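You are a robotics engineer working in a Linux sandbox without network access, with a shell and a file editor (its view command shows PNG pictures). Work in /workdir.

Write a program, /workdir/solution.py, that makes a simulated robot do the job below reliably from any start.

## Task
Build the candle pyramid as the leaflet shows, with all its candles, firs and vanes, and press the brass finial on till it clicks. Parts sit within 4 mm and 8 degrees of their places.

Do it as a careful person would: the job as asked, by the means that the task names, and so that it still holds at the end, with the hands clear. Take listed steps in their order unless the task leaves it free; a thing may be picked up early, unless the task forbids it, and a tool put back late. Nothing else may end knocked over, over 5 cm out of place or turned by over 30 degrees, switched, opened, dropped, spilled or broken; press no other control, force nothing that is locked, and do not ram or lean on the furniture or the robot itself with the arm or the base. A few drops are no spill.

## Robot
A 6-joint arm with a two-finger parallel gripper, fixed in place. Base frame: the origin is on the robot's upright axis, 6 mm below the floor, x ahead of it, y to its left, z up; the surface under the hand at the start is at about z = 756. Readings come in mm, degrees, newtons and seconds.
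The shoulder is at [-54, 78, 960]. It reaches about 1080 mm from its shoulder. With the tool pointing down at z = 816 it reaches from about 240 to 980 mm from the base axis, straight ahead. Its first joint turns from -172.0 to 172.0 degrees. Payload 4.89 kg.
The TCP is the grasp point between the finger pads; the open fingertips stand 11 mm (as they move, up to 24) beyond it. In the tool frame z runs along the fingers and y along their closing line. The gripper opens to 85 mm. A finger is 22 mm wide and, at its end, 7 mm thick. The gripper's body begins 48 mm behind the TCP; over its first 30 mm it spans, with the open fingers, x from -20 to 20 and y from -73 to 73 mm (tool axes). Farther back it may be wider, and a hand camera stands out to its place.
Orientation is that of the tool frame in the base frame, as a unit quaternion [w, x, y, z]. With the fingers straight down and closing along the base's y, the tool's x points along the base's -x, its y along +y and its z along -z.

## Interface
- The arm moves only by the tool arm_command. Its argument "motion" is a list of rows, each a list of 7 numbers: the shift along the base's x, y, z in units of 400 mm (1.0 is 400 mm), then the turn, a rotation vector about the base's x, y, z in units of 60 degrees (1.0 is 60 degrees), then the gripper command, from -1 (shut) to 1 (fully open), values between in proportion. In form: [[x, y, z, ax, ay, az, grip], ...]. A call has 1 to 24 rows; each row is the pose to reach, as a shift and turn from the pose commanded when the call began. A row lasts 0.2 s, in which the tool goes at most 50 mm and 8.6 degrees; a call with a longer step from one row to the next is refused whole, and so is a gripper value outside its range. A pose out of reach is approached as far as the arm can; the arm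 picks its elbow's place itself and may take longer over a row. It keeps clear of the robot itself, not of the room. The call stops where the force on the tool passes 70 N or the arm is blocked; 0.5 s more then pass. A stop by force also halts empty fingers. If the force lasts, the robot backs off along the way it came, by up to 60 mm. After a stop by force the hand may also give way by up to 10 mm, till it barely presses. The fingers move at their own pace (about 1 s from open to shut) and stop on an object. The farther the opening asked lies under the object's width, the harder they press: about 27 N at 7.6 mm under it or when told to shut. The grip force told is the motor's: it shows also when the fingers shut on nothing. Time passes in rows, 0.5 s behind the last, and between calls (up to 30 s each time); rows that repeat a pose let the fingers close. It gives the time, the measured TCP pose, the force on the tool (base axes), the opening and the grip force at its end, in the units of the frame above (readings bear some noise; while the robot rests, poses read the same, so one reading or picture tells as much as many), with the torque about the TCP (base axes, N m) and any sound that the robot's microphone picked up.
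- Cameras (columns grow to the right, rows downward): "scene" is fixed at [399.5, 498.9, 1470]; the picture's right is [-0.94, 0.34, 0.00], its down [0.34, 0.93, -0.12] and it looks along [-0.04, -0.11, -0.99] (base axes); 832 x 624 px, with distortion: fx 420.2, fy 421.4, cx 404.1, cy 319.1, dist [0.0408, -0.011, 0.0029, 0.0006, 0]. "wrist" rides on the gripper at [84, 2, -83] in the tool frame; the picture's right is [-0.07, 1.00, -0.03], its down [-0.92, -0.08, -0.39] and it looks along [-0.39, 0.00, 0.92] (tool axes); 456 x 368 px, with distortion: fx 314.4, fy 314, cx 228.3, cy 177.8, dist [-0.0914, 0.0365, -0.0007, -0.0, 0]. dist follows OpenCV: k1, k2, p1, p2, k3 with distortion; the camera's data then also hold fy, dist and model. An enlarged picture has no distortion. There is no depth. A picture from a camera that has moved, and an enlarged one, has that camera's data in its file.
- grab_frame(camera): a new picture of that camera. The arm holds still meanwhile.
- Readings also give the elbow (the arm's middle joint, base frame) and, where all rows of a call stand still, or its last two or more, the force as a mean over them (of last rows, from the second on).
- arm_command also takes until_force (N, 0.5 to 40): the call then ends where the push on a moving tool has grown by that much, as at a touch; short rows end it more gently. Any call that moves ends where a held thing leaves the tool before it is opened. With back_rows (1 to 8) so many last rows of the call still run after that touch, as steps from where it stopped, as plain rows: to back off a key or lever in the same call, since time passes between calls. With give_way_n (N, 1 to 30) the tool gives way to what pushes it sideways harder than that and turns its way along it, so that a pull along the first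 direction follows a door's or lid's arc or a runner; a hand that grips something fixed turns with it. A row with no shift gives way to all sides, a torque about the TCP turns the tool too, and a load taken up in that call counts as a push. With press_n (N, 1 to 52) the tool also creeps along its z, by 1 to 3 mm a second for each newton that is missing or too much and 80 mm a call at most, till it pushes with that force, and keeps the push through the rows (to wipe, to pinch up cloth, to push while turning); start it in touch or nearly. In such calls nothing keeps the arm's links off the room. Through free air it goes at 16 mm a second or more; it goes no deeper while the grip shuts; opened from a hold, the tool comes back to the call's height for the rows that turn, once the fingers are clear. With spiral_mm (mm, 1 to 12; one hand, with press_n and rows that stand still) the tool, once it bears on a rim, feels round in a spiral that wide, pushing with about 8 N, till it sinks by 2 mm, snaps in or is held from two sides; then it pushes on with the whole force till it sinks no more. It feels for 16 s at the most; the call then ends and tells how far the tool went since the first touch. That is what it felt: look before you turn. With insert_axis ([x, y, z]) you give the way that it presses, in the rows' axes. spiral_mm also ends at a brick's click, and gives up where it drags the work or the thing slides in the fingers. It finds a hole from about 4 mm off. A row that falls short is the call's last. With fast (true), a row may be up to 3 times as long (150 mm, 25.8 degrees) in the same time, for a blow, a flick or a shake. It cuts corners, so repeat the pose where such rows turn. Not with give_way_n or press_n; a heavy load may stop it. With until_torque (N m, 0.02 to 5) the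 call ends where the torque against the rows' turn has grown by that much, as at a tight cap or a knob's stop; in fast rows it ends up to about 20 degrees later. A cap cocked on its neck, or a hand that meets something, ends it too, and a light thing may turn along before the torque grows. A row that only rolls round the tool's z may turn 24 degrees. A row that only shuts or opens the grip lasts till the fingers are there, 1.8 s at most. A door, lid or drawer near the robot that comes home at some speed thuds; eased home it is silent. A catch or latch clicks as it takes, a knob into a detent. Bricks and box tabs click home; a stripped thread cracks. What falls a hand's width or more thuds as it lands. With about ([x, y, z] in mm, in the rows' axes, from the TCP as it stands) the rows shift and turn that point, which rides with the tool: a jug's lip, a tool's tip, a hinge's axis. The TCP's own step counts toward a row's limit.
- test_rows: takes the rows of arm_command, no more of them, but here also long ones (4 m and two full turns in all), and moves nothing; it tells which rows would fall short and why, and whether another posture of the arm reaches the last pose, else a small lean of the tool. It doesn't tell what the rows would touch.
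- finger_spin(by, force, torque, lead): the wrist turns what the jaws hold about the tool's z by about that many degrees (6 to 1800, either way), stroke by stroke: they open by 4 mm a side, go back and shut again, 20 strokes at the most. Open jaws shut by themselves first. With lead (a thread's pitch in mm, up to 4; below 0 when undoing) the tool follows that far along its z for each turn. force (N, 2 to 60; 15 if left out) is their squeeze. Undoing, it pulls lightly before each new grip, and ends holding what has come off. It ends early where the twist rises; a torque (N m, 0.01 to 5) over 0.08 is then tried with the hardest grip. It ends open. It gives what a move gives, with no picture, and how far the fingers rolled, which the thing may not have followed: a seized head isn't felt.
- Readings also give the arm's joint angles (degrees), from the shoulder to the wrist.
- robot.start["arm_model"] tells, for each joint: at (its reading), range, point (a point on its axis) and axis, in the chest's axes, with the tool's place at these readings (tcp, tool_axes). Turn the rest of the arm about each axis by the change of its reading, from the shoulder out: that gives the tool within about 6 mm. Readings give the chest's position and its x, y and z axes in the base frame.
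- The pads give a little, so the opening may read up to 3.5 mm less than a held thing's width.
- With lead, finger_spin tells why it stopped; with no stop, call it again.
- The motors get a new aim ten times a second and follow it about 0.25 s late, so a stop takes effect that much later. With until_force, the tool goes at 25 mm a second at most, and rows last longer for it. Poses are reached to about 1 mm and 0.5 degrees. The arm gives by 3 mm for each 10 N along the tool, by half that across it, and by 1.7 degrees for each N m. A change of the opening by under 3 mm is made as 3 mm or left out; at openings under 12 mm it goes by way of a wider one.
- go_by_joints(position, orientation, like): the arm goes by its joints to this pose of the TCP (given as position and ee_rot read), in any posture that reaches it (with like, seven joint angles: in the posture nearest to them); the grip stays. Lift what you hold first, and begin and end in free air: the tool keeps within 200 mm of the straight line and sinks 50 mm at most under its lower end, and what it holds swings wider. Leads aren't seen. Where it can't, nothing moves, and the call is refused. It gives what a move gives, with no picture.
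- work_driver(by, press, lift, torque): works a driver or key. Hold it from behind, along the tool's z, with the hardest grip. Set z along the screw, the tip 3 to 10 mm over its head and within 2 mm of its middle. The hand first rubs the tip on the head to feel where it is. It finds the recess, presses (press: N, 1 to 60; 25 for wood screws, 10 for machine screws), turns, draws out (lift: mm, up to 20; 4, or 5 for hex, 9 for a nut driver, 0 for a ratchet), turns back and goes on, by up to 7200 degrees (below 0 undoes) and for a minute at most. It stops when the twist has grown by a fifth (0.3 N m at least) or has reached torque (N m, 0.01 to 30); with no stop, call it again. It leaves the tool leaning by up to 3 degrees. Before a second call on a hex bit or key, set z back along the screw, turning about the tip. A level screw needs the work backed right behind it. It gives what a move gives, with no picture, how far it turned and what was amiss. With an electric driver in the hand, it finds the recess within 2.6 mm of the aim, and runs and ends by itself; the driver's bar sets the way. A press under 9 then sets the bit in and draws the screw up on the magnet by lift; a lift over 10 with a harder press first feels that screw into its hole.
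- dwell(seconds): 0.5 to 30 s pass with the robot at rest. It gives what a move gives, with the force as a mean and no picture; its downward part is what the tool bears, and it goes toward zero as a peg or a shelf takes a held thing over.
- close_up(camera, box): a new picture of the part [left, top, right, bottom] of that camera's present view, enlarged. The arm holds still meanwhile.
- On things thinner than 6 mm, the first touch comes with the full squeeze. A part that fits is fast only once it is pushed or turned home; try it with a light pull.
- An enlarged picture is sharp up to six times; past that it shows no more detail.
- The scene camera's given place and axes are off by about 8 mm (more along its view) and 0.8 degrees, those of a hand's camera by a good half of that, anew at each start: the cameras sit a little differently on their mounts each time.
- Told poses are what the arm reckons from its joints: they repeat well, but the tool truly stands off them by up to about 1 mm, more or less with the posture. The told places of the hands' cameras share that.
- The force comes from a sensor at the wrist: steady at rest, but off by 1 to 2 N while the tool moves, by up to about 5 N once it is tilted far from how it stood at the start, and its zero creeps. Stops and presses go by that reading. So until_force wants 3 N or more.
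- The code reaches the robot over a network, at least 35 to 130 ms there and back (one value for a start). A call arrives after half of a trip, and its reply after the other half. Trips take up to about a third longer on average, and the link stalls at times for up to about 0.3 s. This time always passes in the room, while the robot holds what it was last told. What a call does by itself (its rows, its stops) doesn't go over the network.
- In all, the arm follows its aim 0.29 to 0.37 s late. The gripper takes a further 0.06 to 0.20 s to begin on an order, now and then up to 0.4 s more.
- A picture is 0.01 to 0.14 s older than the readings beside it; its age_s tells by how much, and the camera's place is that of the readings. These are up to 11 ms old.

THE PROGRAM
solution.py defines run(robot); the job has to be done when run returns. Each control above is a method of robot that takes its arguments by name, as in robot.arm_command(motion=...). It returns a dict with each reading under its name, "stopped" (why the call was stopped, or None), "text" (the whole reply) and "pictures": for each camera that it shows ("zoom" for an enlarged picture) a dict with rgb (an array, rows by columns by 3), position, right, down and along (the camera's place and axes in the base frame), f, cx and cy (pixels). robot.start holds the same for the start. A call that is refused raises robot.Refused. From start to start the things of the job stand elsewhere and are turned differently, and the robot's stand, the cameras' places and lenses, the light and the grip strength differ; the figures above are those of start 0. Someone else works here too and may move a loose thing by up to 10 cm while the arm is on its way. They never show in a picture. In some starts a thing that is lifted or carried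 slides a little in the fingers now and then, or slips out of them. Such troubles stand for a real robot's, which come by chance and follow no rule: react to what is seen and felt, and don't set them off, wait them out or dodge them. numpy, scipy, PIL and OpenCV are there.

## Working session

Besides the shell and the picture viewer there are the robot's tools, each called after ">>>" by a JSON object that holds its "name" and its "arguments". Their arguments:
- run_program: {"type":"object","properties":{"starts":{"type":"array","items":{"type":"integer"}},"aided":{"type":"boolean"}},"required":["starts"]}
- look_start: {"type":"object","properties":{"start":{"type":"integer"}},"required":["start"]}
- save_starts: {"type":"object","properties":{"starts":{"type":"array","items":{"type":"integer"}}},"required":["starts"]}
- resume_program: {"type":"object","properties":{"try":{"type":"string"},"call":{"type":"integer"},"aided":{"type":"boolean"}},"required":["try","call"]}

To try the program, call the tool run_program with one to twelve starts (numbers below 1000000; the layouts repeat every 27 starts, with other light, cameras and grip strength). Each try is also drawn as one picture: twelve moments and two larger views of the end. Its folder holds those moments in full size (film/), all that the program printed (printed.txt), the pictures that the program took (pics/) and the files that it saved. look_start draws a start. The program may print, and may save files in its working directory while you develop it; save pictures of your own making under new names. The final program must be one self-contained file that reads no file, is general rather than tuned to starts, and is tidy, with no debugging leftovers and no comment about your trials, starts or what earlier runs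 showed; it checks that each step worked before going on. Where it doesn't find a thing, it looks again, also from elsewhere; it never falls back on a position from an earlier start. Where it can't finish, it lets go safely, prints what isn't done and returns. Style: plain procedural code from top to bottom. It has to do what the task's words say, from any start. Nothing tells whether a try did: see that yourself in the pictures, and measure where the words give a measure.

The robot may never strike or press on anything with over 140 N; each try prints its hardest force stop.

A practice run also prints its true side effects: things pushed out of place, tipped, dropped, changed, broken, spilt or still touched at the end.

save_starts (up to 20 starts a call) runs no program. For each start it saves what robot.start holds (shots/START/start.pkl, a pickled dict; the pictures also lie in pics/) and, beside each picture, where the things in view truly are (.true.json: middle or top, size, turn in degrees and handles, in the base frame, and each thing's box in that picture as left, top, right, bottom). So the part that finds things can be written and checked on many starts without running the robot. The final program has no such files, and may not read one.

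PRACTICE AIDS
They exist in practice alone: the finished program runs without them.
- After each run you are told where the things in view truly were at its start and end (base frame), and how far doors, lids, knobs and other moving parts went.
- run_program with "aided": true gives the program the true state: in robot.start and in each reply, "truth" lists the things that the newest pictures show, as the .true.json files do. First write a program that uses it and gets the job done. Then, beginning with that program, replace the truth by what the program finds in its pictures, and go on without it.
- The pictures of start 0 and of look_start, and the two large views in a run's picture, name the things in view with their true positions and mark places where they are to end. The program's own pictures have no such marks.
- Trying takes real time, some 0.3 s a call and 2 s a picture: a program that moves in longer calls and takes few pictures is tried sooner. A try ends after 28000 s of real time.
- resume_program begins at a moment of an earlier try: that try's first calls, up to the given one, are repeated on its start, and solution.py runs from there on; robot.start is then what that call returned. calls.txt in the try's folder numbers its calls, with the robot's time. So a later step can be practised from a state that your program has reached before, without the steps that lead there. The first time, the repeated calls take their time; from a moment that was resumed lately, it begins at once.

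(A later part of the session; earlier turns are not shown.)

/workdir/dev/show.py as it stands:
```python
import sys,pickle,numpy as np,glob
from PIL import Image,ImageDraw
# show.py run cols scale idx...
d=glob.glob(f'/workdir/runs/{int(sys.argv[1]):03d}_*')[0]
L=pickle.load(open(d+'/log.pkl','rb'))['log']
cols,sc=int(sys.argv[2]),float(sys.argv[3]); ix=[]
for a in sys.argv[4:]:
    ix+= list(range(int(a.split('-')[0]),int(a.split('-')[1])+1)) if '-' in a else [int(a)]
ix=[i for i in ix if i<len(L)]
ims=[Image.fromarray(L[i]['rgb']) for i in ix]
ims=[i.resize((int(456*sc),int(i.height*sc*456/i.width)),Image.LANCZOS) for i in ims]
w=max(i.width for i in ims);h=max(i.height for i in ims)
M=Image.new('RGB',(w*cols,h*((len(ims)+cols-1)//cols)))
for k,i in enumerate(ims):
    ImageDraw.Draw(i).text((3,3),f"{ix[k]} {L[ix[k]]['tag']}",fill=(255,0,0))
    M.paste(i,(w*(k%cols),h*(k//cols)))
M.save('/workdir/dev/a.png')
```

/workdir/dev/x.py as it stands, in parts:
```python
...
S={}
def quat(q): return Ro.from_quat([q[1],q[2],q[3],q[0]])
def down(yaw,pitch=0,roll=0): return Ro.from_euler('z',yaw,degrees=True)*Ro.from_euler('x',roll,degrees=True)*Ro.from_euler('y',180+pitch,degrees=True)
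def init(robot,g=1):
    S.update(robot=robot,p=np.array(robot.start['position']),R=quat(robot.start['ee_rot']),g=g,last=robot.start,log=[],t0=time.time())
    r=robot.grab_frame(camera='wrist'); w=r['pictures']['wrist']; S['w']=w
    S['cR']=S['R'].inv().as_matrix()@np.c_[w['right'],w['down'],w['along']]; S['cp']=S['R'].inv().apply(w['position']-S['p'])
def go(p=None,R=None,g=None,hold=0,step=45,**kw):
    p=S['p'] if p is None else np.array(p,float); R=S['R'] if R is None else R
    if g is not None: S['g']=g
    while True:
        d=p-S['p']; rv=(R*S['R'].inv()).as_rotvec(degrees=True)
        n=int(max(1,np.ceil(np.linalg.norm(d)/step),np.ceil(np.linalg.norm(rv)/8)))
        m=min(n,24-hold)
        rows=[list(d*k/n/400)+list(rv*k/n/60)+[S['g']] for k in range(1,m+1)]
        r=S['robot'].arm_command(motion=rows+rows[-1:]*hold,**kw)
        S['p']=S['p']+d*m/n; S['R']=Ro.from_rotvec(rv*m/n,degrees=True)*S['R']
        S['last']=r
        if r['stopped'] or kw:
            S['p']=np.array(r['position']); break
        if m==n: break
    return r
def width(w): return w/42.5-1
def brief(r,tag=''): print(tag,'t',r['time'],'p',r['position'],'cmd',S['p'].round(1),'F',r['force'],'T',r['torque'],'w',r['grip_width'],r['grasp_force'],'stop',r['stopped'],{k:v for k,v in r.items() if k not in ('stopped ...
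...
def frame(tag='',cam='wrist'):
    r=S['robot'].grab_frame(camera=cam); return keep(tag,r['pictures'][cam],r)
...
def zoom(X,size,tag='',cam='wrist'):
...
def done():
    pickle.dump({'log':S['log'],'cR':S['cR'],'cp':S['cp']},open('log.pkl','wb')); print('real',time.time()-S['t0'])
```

View /workdir/dev/a.png

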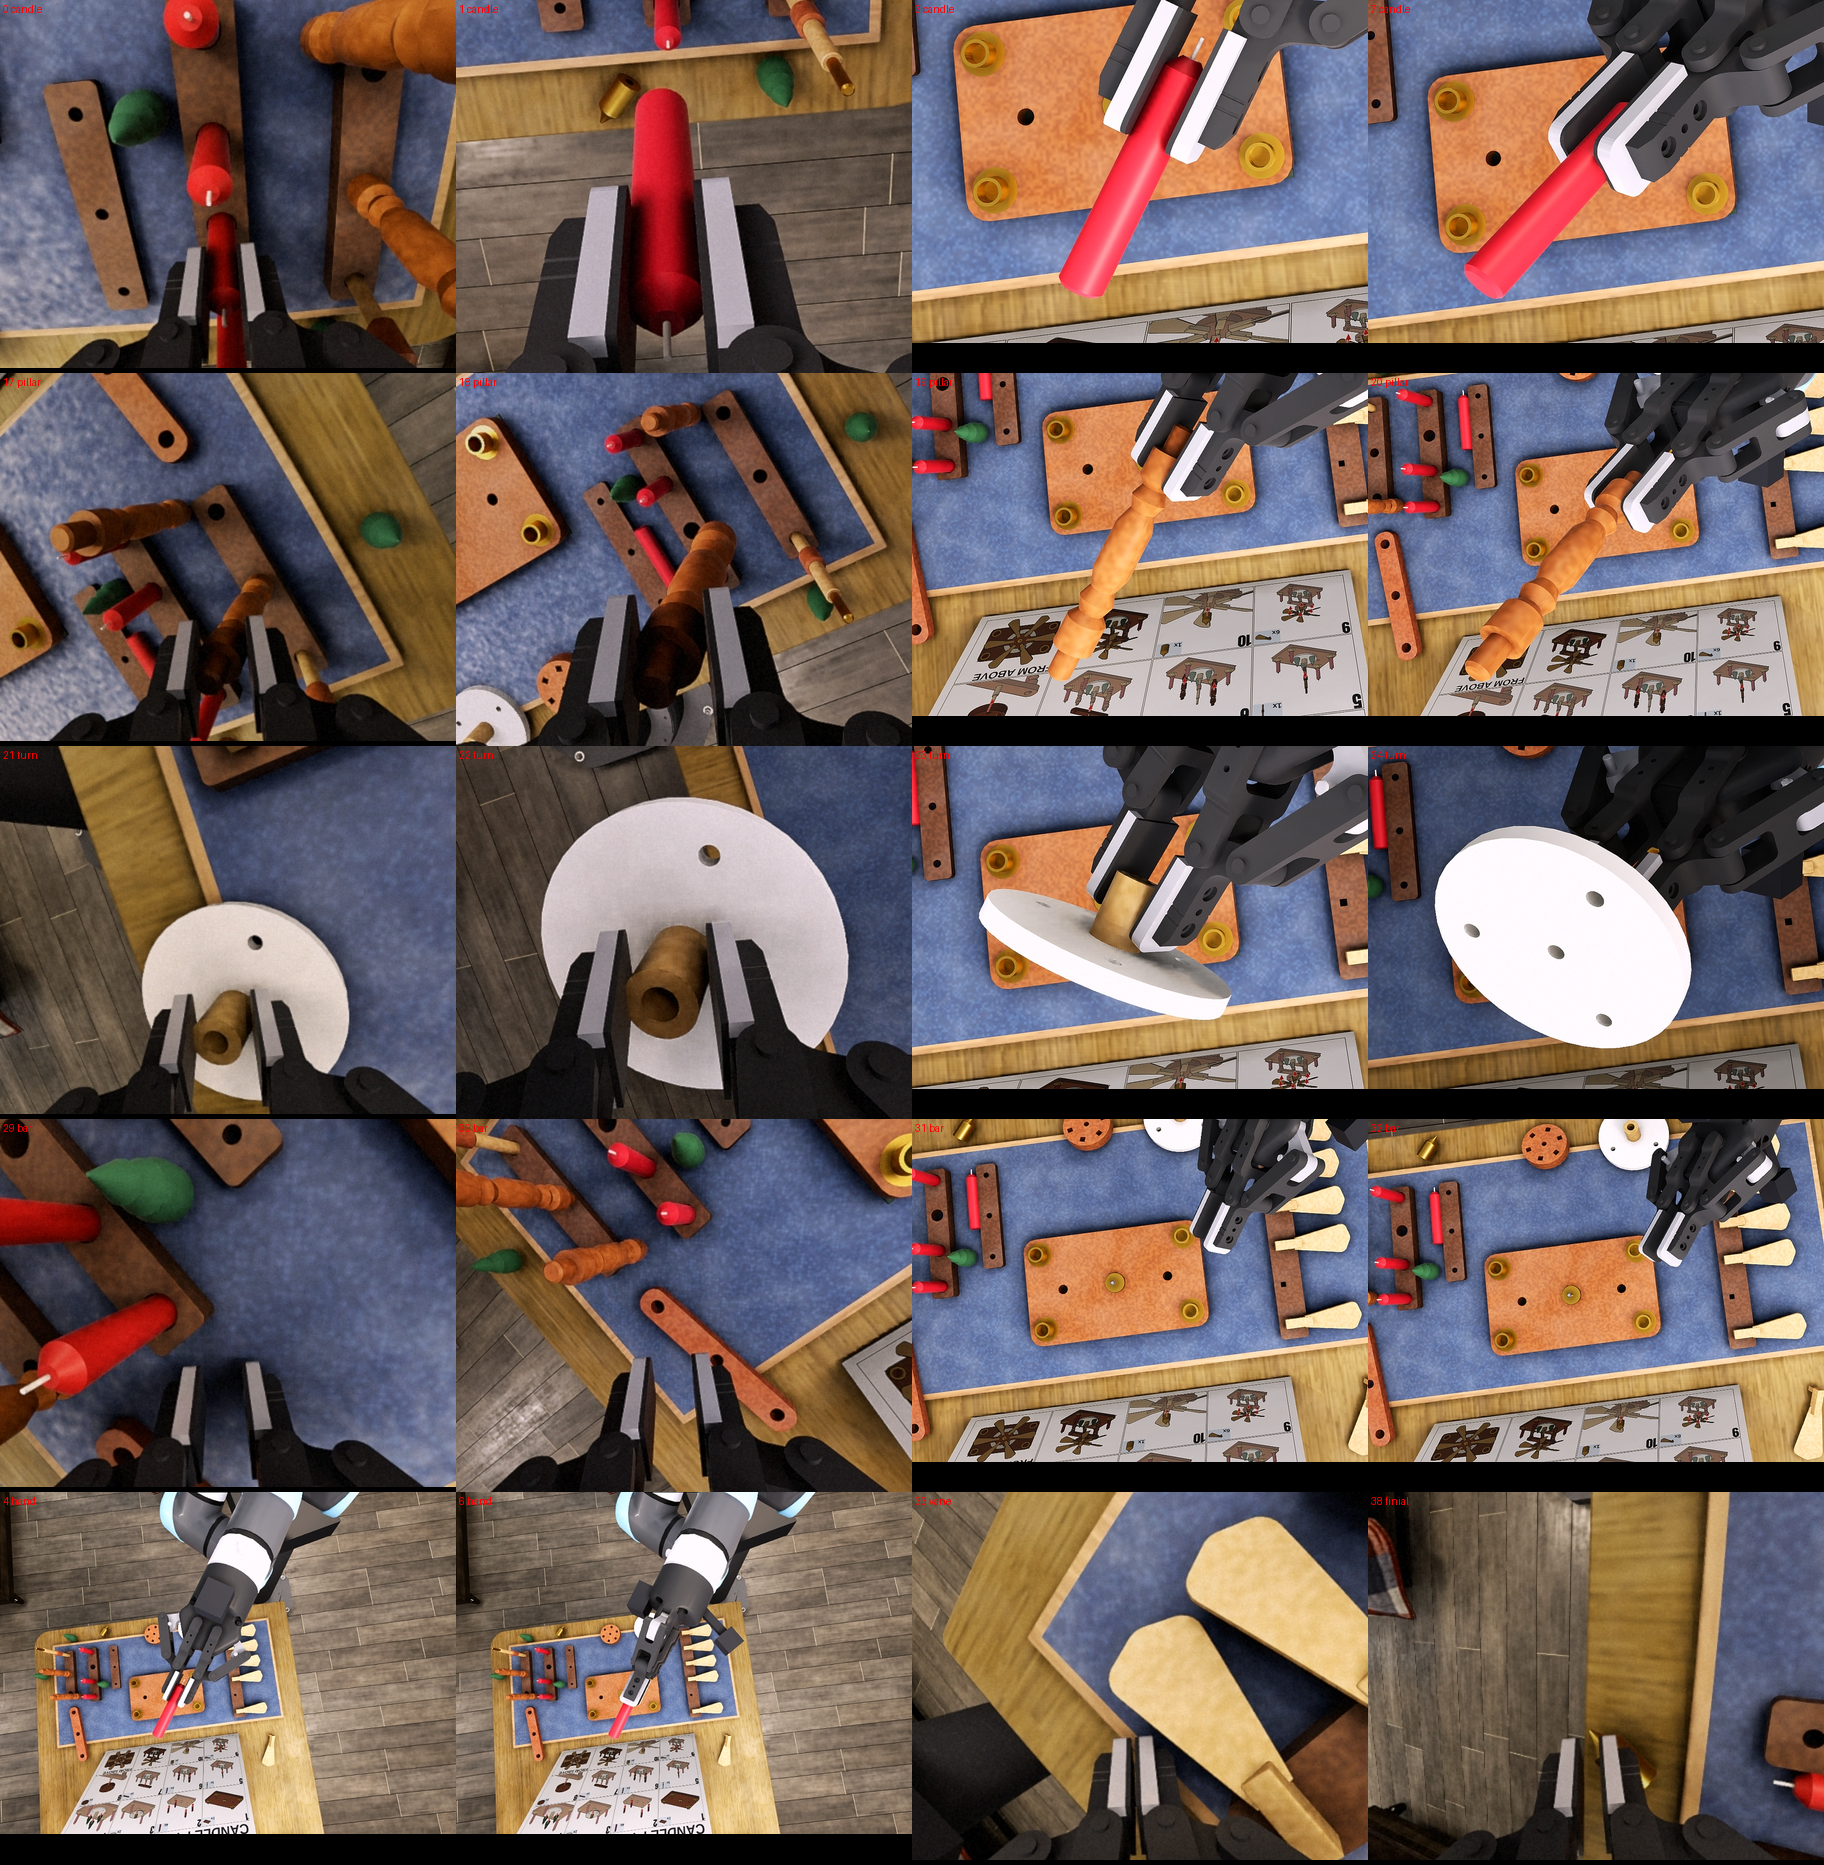

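```bash
cd /workdir; python3 - <<'E'
s=open('dev/x.py').read()
s=s.replace("""        if r['stopped'] or kw:
            S['p']=np.array(r['position']); break""","""        if r['stopped'] or 'press_n' in kw or 'out of reach' in r['text']:
            S['p']=np.array(r['position'])
            if 'out of reach' in r['text'] or 'measured one' in r['text']: S['R']=quat(r['ee_rot']); print('!!',r['text'][-200:])
            break""")
open('dev/x.py','w').write(s)
E
cat > solution.py <<'E'
import sys; sys.path.insert(0,'/workdir/dev')
from x import *
def run(robot):
    init(robot)
    H=np.array([400,490,1200.])
    for w in (85,40,10):
        R2=down(70,-90); go(H+R2.apply([0,0,50]),R2,width(w),hold=5); zoom(H,200,'hand%d'%w,'scene'); frame('hand')
    R2=R2*Ro.from_euler('z',90,degrees=True); go(H+R2.apply([0,0,50]),R2,hold=3); zoom(H,230,'handside','scene')
    T={'fir':([778,179],767,77,40,22,5,70),'shaft':([799,231],852,-103,35,9,45,165),'pillar':([812,286],858,-103,35,17,55,150),
       'hub':([535,257],766,0,80,60,15,90),'vane':([315,335],778,-13,28,10,20,110),'finial':([682,192.5],759,39.5,34,16,17,60)}
    for n,(xy,z,yaw,op,w,dz,sz) in T.items():
        R=down(yaw); z=z+(20 if n=='hub' else 24)
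        go([*xy,1020],R,width(op)); go([*xy,z+60],hold=2); r=go([*xy,z],until_force=8); brief(r,n)
        r=go(g=width(max(0,w-8)),hold=3); brief(r)
        p0=S['p'].copy(); zoom(S['p']-[0,0,dz],sz*.8,n)
        go(p0+[0,0,30],step=8); r=go([*xy,1050],hold=3); brief(r)
        zoom(S['p']-[0,0,dz],sz*.8,n)
        for pitch,spin in((-90,0),(-90,90),(-90,180),(-125,0)):
            R2=down(70,pitch)*Ro.from_euler('z',spin,degrees=True)
            if spin and n not in('vane','finial'): continue
            if pitch<-90 and n in('vane','finial'): go(None,down(70,-90)*Ro.from_euler('z',60,degrees=True))
            r=go(H-R2.apply([0,0,dz]),R2,hold=3)
            zoom(H,sz,n,'scene')
        go([*xy,1050],R); go(p0+[0,0,25],hold=2); r=go(p0,until_force=6); brief(r,'back')
        go(g=width(op),hold=2); go([*xy,1020])
    done()
E
```

```text
(no output)
```

>>> {"name": "run_program", "arguments": {"starts": [0], "aided": true}}

```text
start 0: the program ran to its end; ended at 228 s after 126 calls; force stops 0; side effects: pyr fir1 on the floor; picture: runs/007_start0/film.png
truly, at the start (base frame, mm): red pyramid candle middle [730.0, 247.0, 799.0], turned -13.0 degrees; red pyramid candle middle [740.0, 290.0, 799.0], turned 77.0 degrees; red pyramid candle middle [750.0, 333.0, 799.0], turned 96.0 degrees; red pyramid candle middle [759.0, 376.0, 799.0], turned 151.0 degrees; white turntable middle [416.0, 277.0, 780.0], turned -107.0 degrees; green peg fir middle [723.0, 352.0, 790.0], turned -69.0 degrees; green peg fir middle [778.0, 179.0, 782.0], turned -173.0 degrees; green peg fir middle [890.0, 264.0, 782.0], turned -114.0 degrees; pyramid shaft middle [799.0, 231.0, 831.0], turned 144.0 degrees; turned pillar middle [812.0, 286.0, 825.0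], turned -13.0 degrees; turned pillar middle [804.0, 359.0, 825.0], turned -84.0 degrees; pyramid crossbar middle [837.0, 463.0, 770.0], turned 85.0 degrees; vane hub middle [535.0, 257.0, 771.0], turned 120.0 degrees; pyramid vane middle [284.0, 342.0, 777.0], turned 167.0 degrees; pyramid vane middle [295.0, 388.0, 777.0], turned 167.0 degrees; pyramid vane middle [305.0, 434.0, 777.0], turned 167.0 degrees
truly, at the end (base frame, mm): red pyramid candle middle [730.0, 247.0, 799.0], turned -13.0 degrees; red pyramid candle middle [740.0, 290.0, 799.0], turned 77.0 degrees; red pyramid candle middle [750.0, 333.0, 799.0], turned 96.0 degrees; red pyramid candle middle [759.0, 376.0, 799.0], turned 151.0 degrees; white turntable middle [417.0, 276.0, 780.0], turned -106.0 degrees; green peg fir middle [723.0, 352.0, 790.0], turned -69.0 degrees; green peg fir middle [890.0, 264.0, 782.0], turned -114.0 degrees; pyramid shaft middle [799.0, 231.0, 831.0], turned -148.0 degrees; turned pillar middle [812.0, 287.0, 825.0], turned -13.0 degrees; turned pillar middle [804.0, 359.0, 825.0], turned -84.0 degrees; pyramid crossbar middle [837.0, 463.0, 770.0], turned 86.0 degrees; vane hub middle [536.0, 256.0, 771.0], turned 121.0 degrees; pyramid vane middle [284.0, 342.0, 779.0], turned 167.0 degrees; pyramid vane middle [295.0, 387.0, 777.0], turned 167.0 degrees; pyramid vane middle [305.0, 433.0, 777.0], turned 167.0 degrees; pyramid vane middle [315.0, 479.0, 777.0], turned 167.0 degrees
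 F [-0.1, -0.6, 0.6] T [0.08, -0.01, 0.01] w 28.1 0.1 stop None {}
 t 152.5 p [315.2, 335.2, 803.2] cmd [315. 335. 802.] F [0.0, 2.9, 3.2] T [0.11, 0.0, 0.02] w 13.2 26.1 stop None {'mean force': [-0.14, 1.69, 2.54]}
 t 156.4 p [315.1, 334.5, 1050.4] cmd [ 315.  335. 1050.] F [0.1, -0.1, 0.0] T [0.01, 0.02, -0.01] w 13.2 26.1 stop None {'mean force': [-0.24, -0.18, 0.55]}
!!  shoulder); short by 0.0 mm and 4.0 degrees)
joints allow a turn about the tool's z of: [0.0, -350.0]
chest position: [-0.0, 0.1, 960.1]
chest axes: [[1.0, 0.0, 0.0], [0.0, 1.0, 0.0], [0.0, 0.0, 1.0]]
!! houlder); short by 2.0 mm and 8.0 degrees)
joints allow a turn about the tool's z of: [140.0, -210.0]
chest position: [-0.0, 0.1, 960.1]
chest axes: [[1.0, 0.0, 0.0], [0.0, 1.0, 0.0], [0.0, 0.0, 1.0]]
back t 181.8 p [315.5, 335.3, 806.8] cmd [315.5 335.3 806.8] F [0.1, -0.7, 1.3] T [0.1, -0.02, 0.09] w 12.8 25.0 stop stopped in row 1: the force on the tool changed by as much as was asked; the commanded pose now lies on the row's line, as far along as the tool got {'stopped in row 1': "the force on the tool changed by as much as was asked; the commanded pose now lies on the row's line, as far along as the tool got"}
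finial t 193.4 p [681.4, 192.0, 786.7] cmd [681.4 192.  786.7] F [-0.5, 0.1, 1.0] T [0.04, -0.03, 0.01] w 34.4 0.1 stop stopped in row 2: the force on the tool changed by as much as was asked; the commanded pose now lies on the row's line, as far along as the tool got {'stopped in row 2': "the force on the tool changed by as much as was asked; the commanded pose now lies on the row's line, as far along as the tool got"}
 t 195.5 p [681.4, 192.0, 786.7] cmd [681.4 192.  786.7] F [-0.4, 0.0, 0.5] T [0.0, -0.05, 0.0] w 16.8 23.5 stop None {'mean force': [-0.22, 0.08, 0.59]}
 t 199.6 p [682.1, 192.9, 1049.7] cmd [ 682.   192.5 1050. ] F [0.0, 0.2, -0.3] T [-0.03, 0.01, 0.0] w 16.8 24.1 stop None {'mean force': [-0.35, 0.24, 0.47]}
!!  shoulder); short by 0.0 mm and 4.0 degrees)
joints allow a turn about the tool's z of: [0.0, -350.0]
chest position: [-0.0, 0.1, 960.1]
chest axes: [[1.0, 0.0, 0.0], [0.0, 1.0, 0.0], [0.0, 0.0, 1.0]]
!! houlder); short by 2.0 mm and 7.0 degrees)
joints allow a turn about the tool's z of: [140.0, -210.0]
chest position: [-0.0, 0.1, 960.1]
chest axes: [[1.0, 0.0, 0.0], [0.0, 1.0, 0.0], [0.0, 0.0, 1.0]]
back t 224.3 p [681.1, 192.5, 787.5] cmd [681.4 192.  786.7] F [-0.4, 0.2, 1.3] T [-0.02, -0.07, 0.0] w 16.4 22.9 stop None {}
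real 188.2973780632019
```

```bash
cd /workdir; sed -e 's/ T \[[^]]*\]//' -e 's/ F \[[^]]*\]//' -e 's/stop None//' runs/007*/printed.txt | cut -c1-140 | head -16; python3 -c "
import pickle
print([(i,p['tag'],p['rgb'].shape[1]) for i,p in enumerate(pickle.load(open('/workdir/runs/007_start0/log.pkl','rb'))['log'])])"
```

```text
fir t 22.5 p [777.8, 179.2, 791.5] cmd [778. 179. 791.] w 40.0 0.0  {}
 t 24.6 p [777.8, 179.2, 791.4] cmd [778. 179. 791.] w 21.2 20.8  {'mean force': [-0.23, -0.22, 0.35]}
 t 28.7 p [778.2, 179.4, 1050.3] cmd [ 778.  179. 1050.] w 21.2 20.2  {'mean force': [-0.14, -0.01, 0.43]}
!! houlder); short by 1.0 mm and 7.0 degrees)
joints allow a turn about the tool's z of: [150.0, -190.0]
chest position: [-0.0, 0.1, 960.1]
chest axes: [[1.0, 0.0, 0.0], [0.0, 1.0, 0.0], [0.0, 0.0, 1.0]]
back t 42.1 p [778.2, 179.0, 792.8] cmd [778. 179. 791.] w 20.8 20.8  {}
!! e shoulder); short by 2.0 mm and 5.0 degrees)
joints allow a turn about the tool's z of: [350.0, 0.0]
chest position: [-0.0, 0.1, 960.1]
chest axes: [[1.0, 0.0, 0.0], [0.0, 1.0, 0.0], [0.0, 0.0, 1.0]]
shaft t 53.9 p [799.1, 231.1, 876.0] cmd [799. 231. 876.] w 35.2 0.1  {}
 t 56.0 p [799.1, 231.1, 876.1] cmd [799. 231. 876.] w 9.2 27.0  {'mean force': [-0.04, -0.14, 0.38]}
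 t 59.7 p [798.8, 231.4, 1049.6] cmd [ 799.  231. 1050.] w 9.2 26.9  {'mean force': [-0.33, -0.04, 0.45]}
!! houlder); short by 4.0 mm and 5.0 degrees)
[(0, 'scene', 832), (1, 'hand85', 832), (2, 'hand', 456), (3, 'hand40', 832), (4, 'hand', 456), (5, 'hand10', 832), (6, 'hand', 456), (7, 'handside', 832), (8, 'fir', 456), (9, 'fir', 456), (10, 'fir', 832), (11, 'fir', 832), (12, 'shaft', 456), (13, 'shaft', 456), (14, 'shaft', 832), (15, 'shaft', 832), (16, 'pillar', 456), (17, 'pillar', 456), (18, 'pillar', 832), (19, 'pillar', 832), (20, 'hub', 456), (21, 'hub', 456), (22, 'hub', 832), (23, 'hub', 832), (24, 'vane', 456), (25, 'vane', 456), (26, 'vane', 832), (27, 'vane', 832), (28, 'vane', 832), (29, 'vane', 832), (30, 'finial', 456), (31, 'finial', 456), (32, 'finial', 832), (33, 'finial', 832), (34, 'finial', 832), (35, 'finial', 832)]
```

```bash
cd /workdir; cat > dev/rect.py <<'E'
import pickle,numpy as np,cv2,sys
from PIL import Image
L=pickle.load(open('runs/007_start0/log.pkl','rb'))['log']
def rect(i,z0,z1,h,k,step=5):
    p=L[i]; P,R=p['cmd']; P=np.array(p['read']['position'])
    a=R[:,2]; b=R[:,1] if abs(R[2,1])<.5 else R[:,0]
    Z,Y=np.meshgrid(np.arange(z0,z1,1/k),np.arange(-h,h,1/k))
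    X=P+Z[...,None]*a+Y[...,None]*b-p['position']
    d=X@p['along']; u=X@p['right']/d*p['f']+p['cx']; v=X@p['down']/d*p['f']+p['cy']
    im=cv2.remap(p['rgb'],u.astype('f'),v.astype('f'),cv2.INTER_CUBIC); o=im.copy()
    for z in range(z0,z1,step):
        cv2.line(o,(int((z-z0)*k),0),(int((z-z0)*k),9999),(0,255,0))
        if z%(2*step)==0:
            for q in (o,im): cv2.putText(q,str(z),(int((z-z0)*k)+1,12),0,.4,(255,255,0))
    for y in range(-h,h,step):
        cv2.line(o,(0,int((y+h)*k)),(9999,int((y+h)*k)),(0,255,0))
        if y%(2*step)==0:
            for q in (o,im): cv2.putText(q,str(y),(1,int((y+h)*k)-1),0,.4,(255,255,0))
    return cv2.addWeighted(im,.7,o,.3,0)
def stack(rows):
    rows=[np.hstack(r) for r in rows]; w=max(r.shape[1] for r in rows)
    return np.vstack([np.pad(r,((0,0),(0,w-r.shape[1]),(0,0))) for r in rows])
if __name__=='__main__':
  Image.fromarray(stack([[rect(1,-150,40,90,4,10),rect(3,-150,40,90,4,10)],[rect(5,-150,40,120,4,10),rect(7,-190,40,120,4,10)]])).save('dev/a.png')
  Image.fromarray(stack([[rect(10,-30,50,20,10),rect(32,-10,50,20,10)],[rect(14,-40,130,15,10)],[rect(18,-30,140,15,10)],[rect(27,-10,60,80,6).transpose(1,0,2)[::-1],cv2.resize(L[29]['rgb'],(560,420))],[cv2.resize(L[i]['rgb'],(440,332)) for i in (23,33,34,28)]])).save('dev/b.png')
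E
python3 dev/rect.py
```

```text
(no output)
```

View /workdir/dev/a.png

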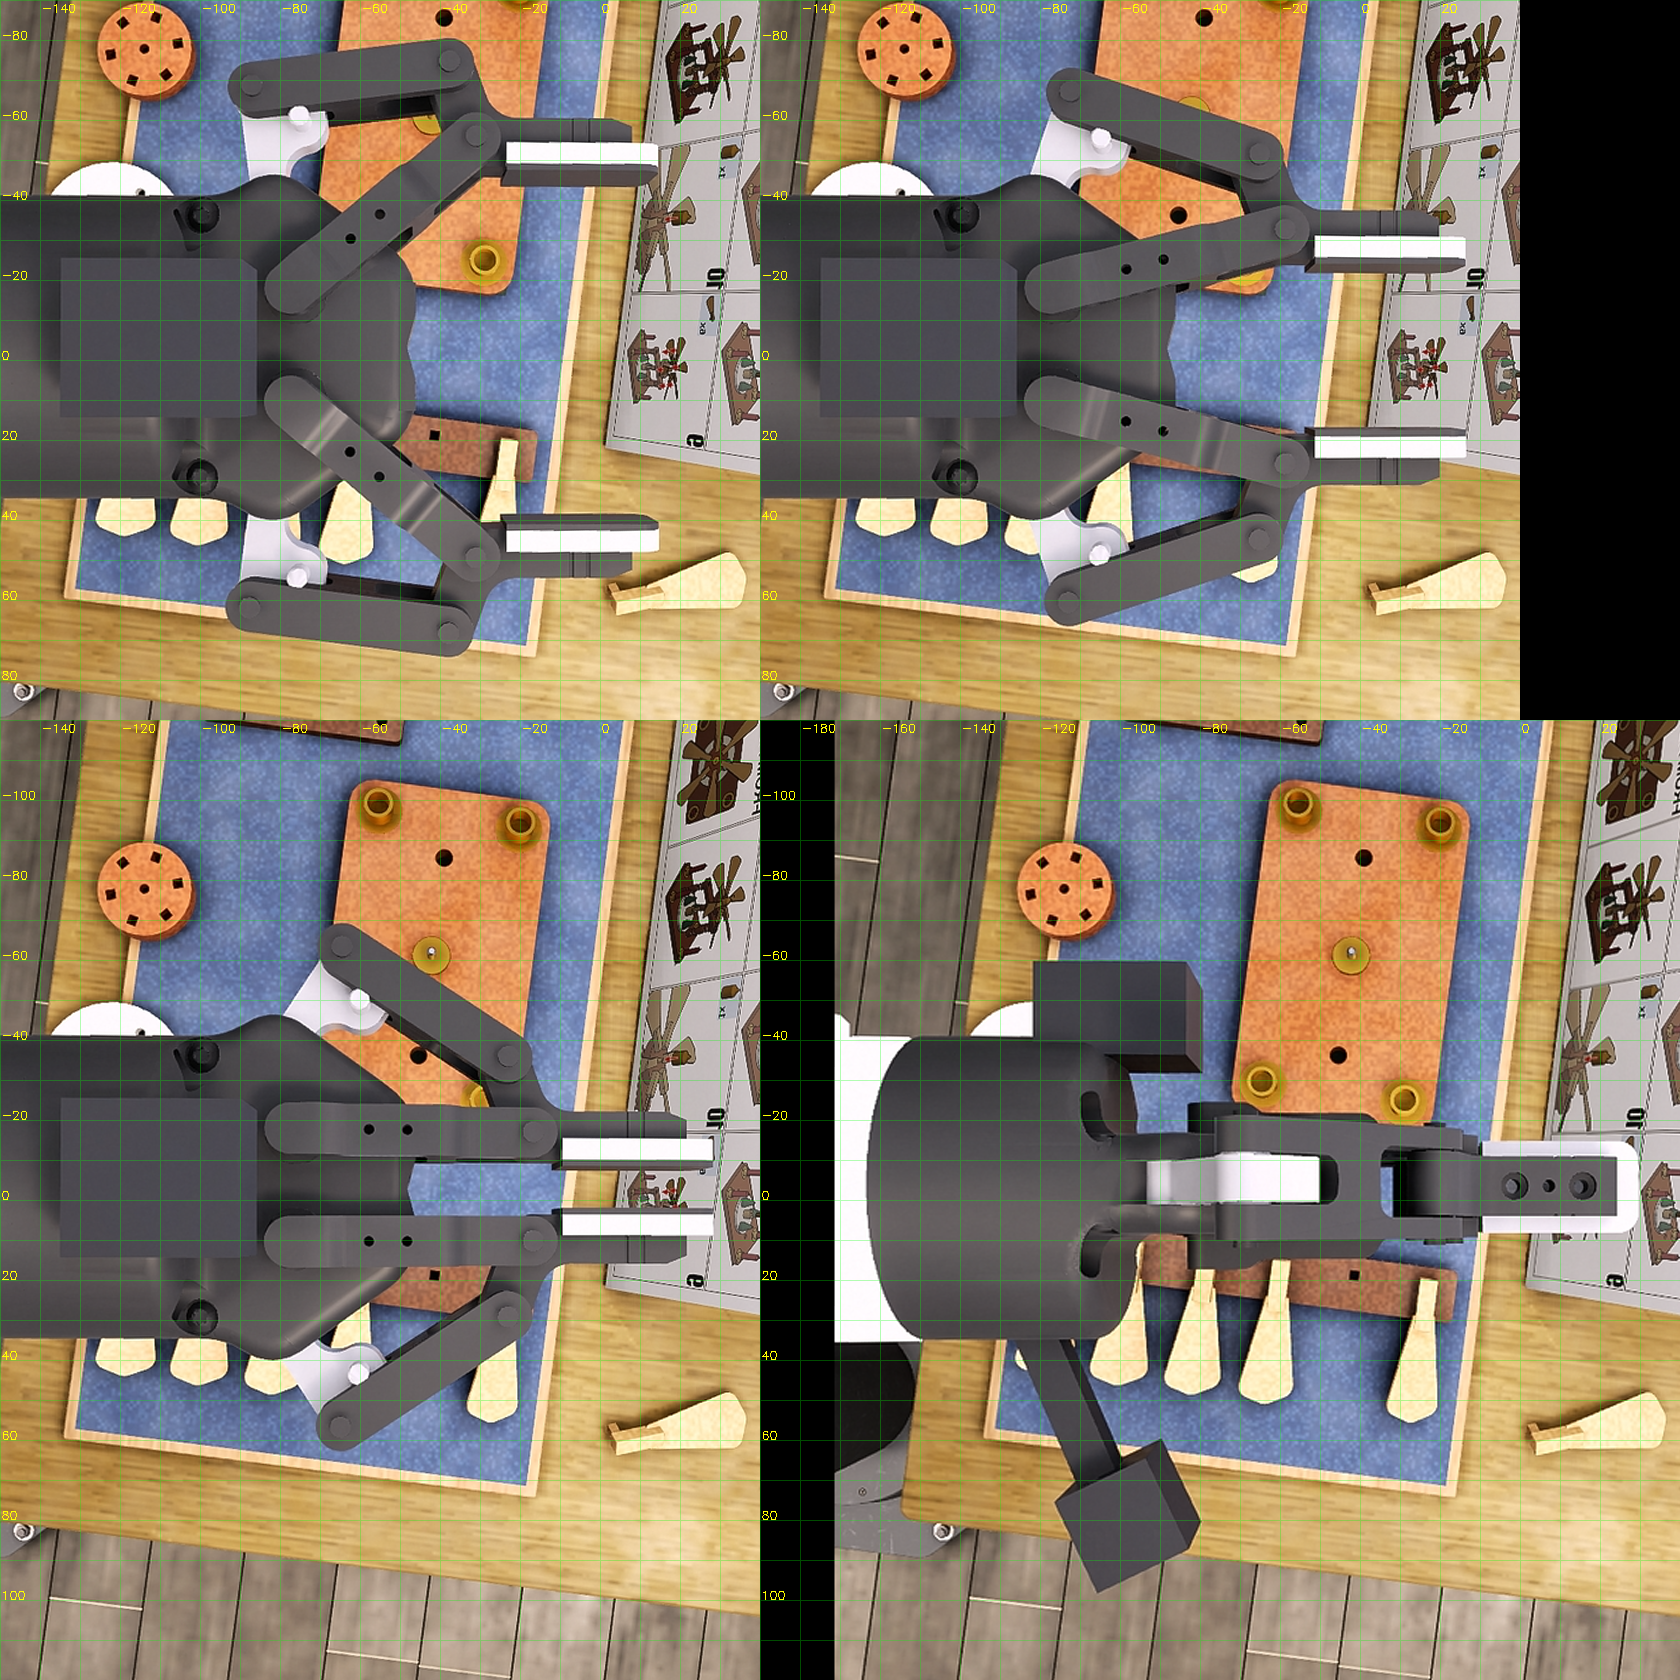

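View /workdir/dev/b.png

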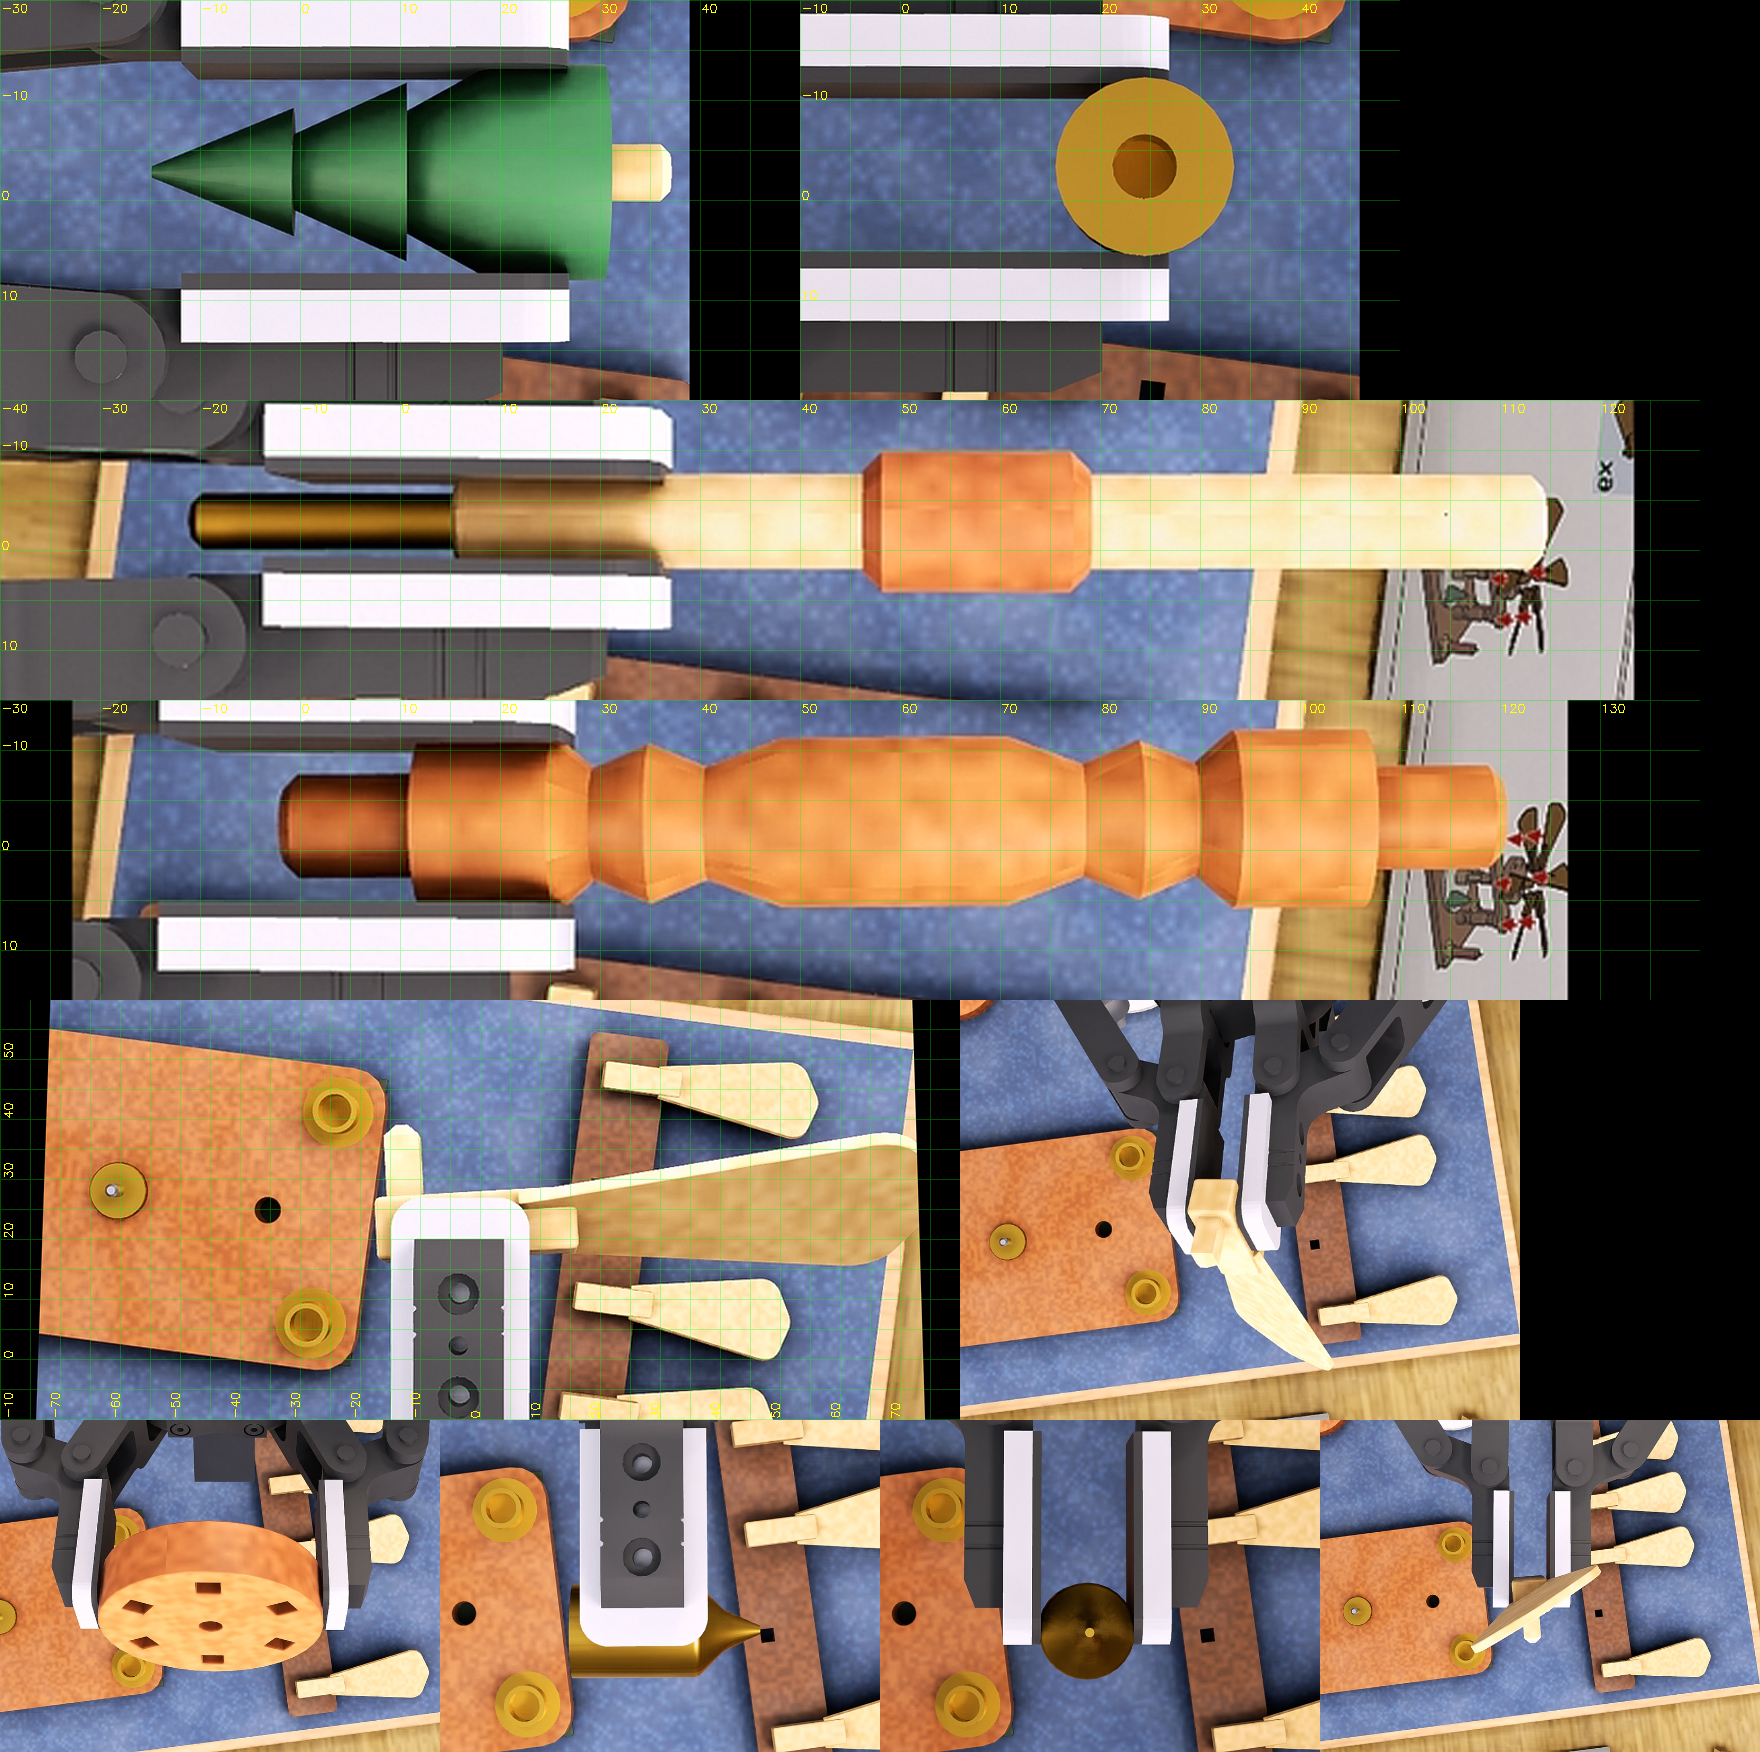

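```bash
cd /workdir
cat > dev/ortho.py <<'E'
import pickle,numpy as np,cv2
from PIL import Image
from scipy.spatial.transform import Rotation as Ro
D=pickle.load(open('runs/005_start0/log.pkl','rb')); L=D['log']; cR=D['cR']
L6=pickle.load(open('runs/006_start0/log.pkl','rb'))['log']
x=np.array([0.66,0.3,-0.43,-2.91,4.04,2.76])
def rect(p,c,yaw,a,b,k,step=10):
    R0=np.c_[p['right'],p['down'],p['along']]; R=R0@Ro.from_rotvec(x[:3]/100).as_matrix(); C=p['position']+R0@cR.T@x[3:]
    U,V=np.meshgrid(np.arange(-a,a,1/k),-np.arange(-b,b,1/k))
    X=(Ro.from_euler('z',yaw,degrees=True).apply(np.c_[U.ravel(),V.ravel(),0*U.ravel()]*0.94)+c-C)@R
    u=(X[:,0]/X[:,2]*p['f']+p['cx']).reshape(U.shape); v=(X[:,1]/X[:,2]*p['f']+p['cy']).reshape(U.shape)
    im=cv2.remap(p['rgb'],u.astype('f'),v.astype('f'),cv2.INTER_CUBIC); o=im.copy()
    for z in range(-a,a,step):
        cv2.line(o,(int((z+a)*k),0),(int((z+a)*k),9999),(0,255,0))
        for q in (o,im): cv2.putText(q,str(z),(int((z+a)*k)+1,12),0,.4,(255,255,0))
    for y in range(-b,b,step):
        cv2.line(o,(0,int((y+b)*k)),(9999,int((y+b)*k)),(0,255,0))
        for q in (o,im): cv2.putText(q,str(-y),(1,int((y+b)*k)-1),0,.4,(255,255,0))
    return cv2.addWeighted(im,.7,o,.3,0)
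def stack(rows):
    rows=[np.hstack([np.pad(i,((0,max(j.shape[0] for j in r)-i.shape[0]),(0,0),(0,0))) for i in r]) for r in rows]; w=max(r.shape[1] for r in rows)
    return np.vstack([np.pad(r,((0,0),(0,w-r.shape[1]),(0,0))) for r in rows])
if __name__=='__main__':
  Image.fromarray(stack([[rect(L[13],[552,432,780.7],-13,140,90,5),rect(L[58],[535,257,779],120,40,40,5)],[rect(L[28],[416,277,772],-107,60,60,5),rect(L[61],[284,342,786],167,60,40,8)]])).save('dev/a.png')
E
python3 dev/ortho.py
```

```text
(no output)
```

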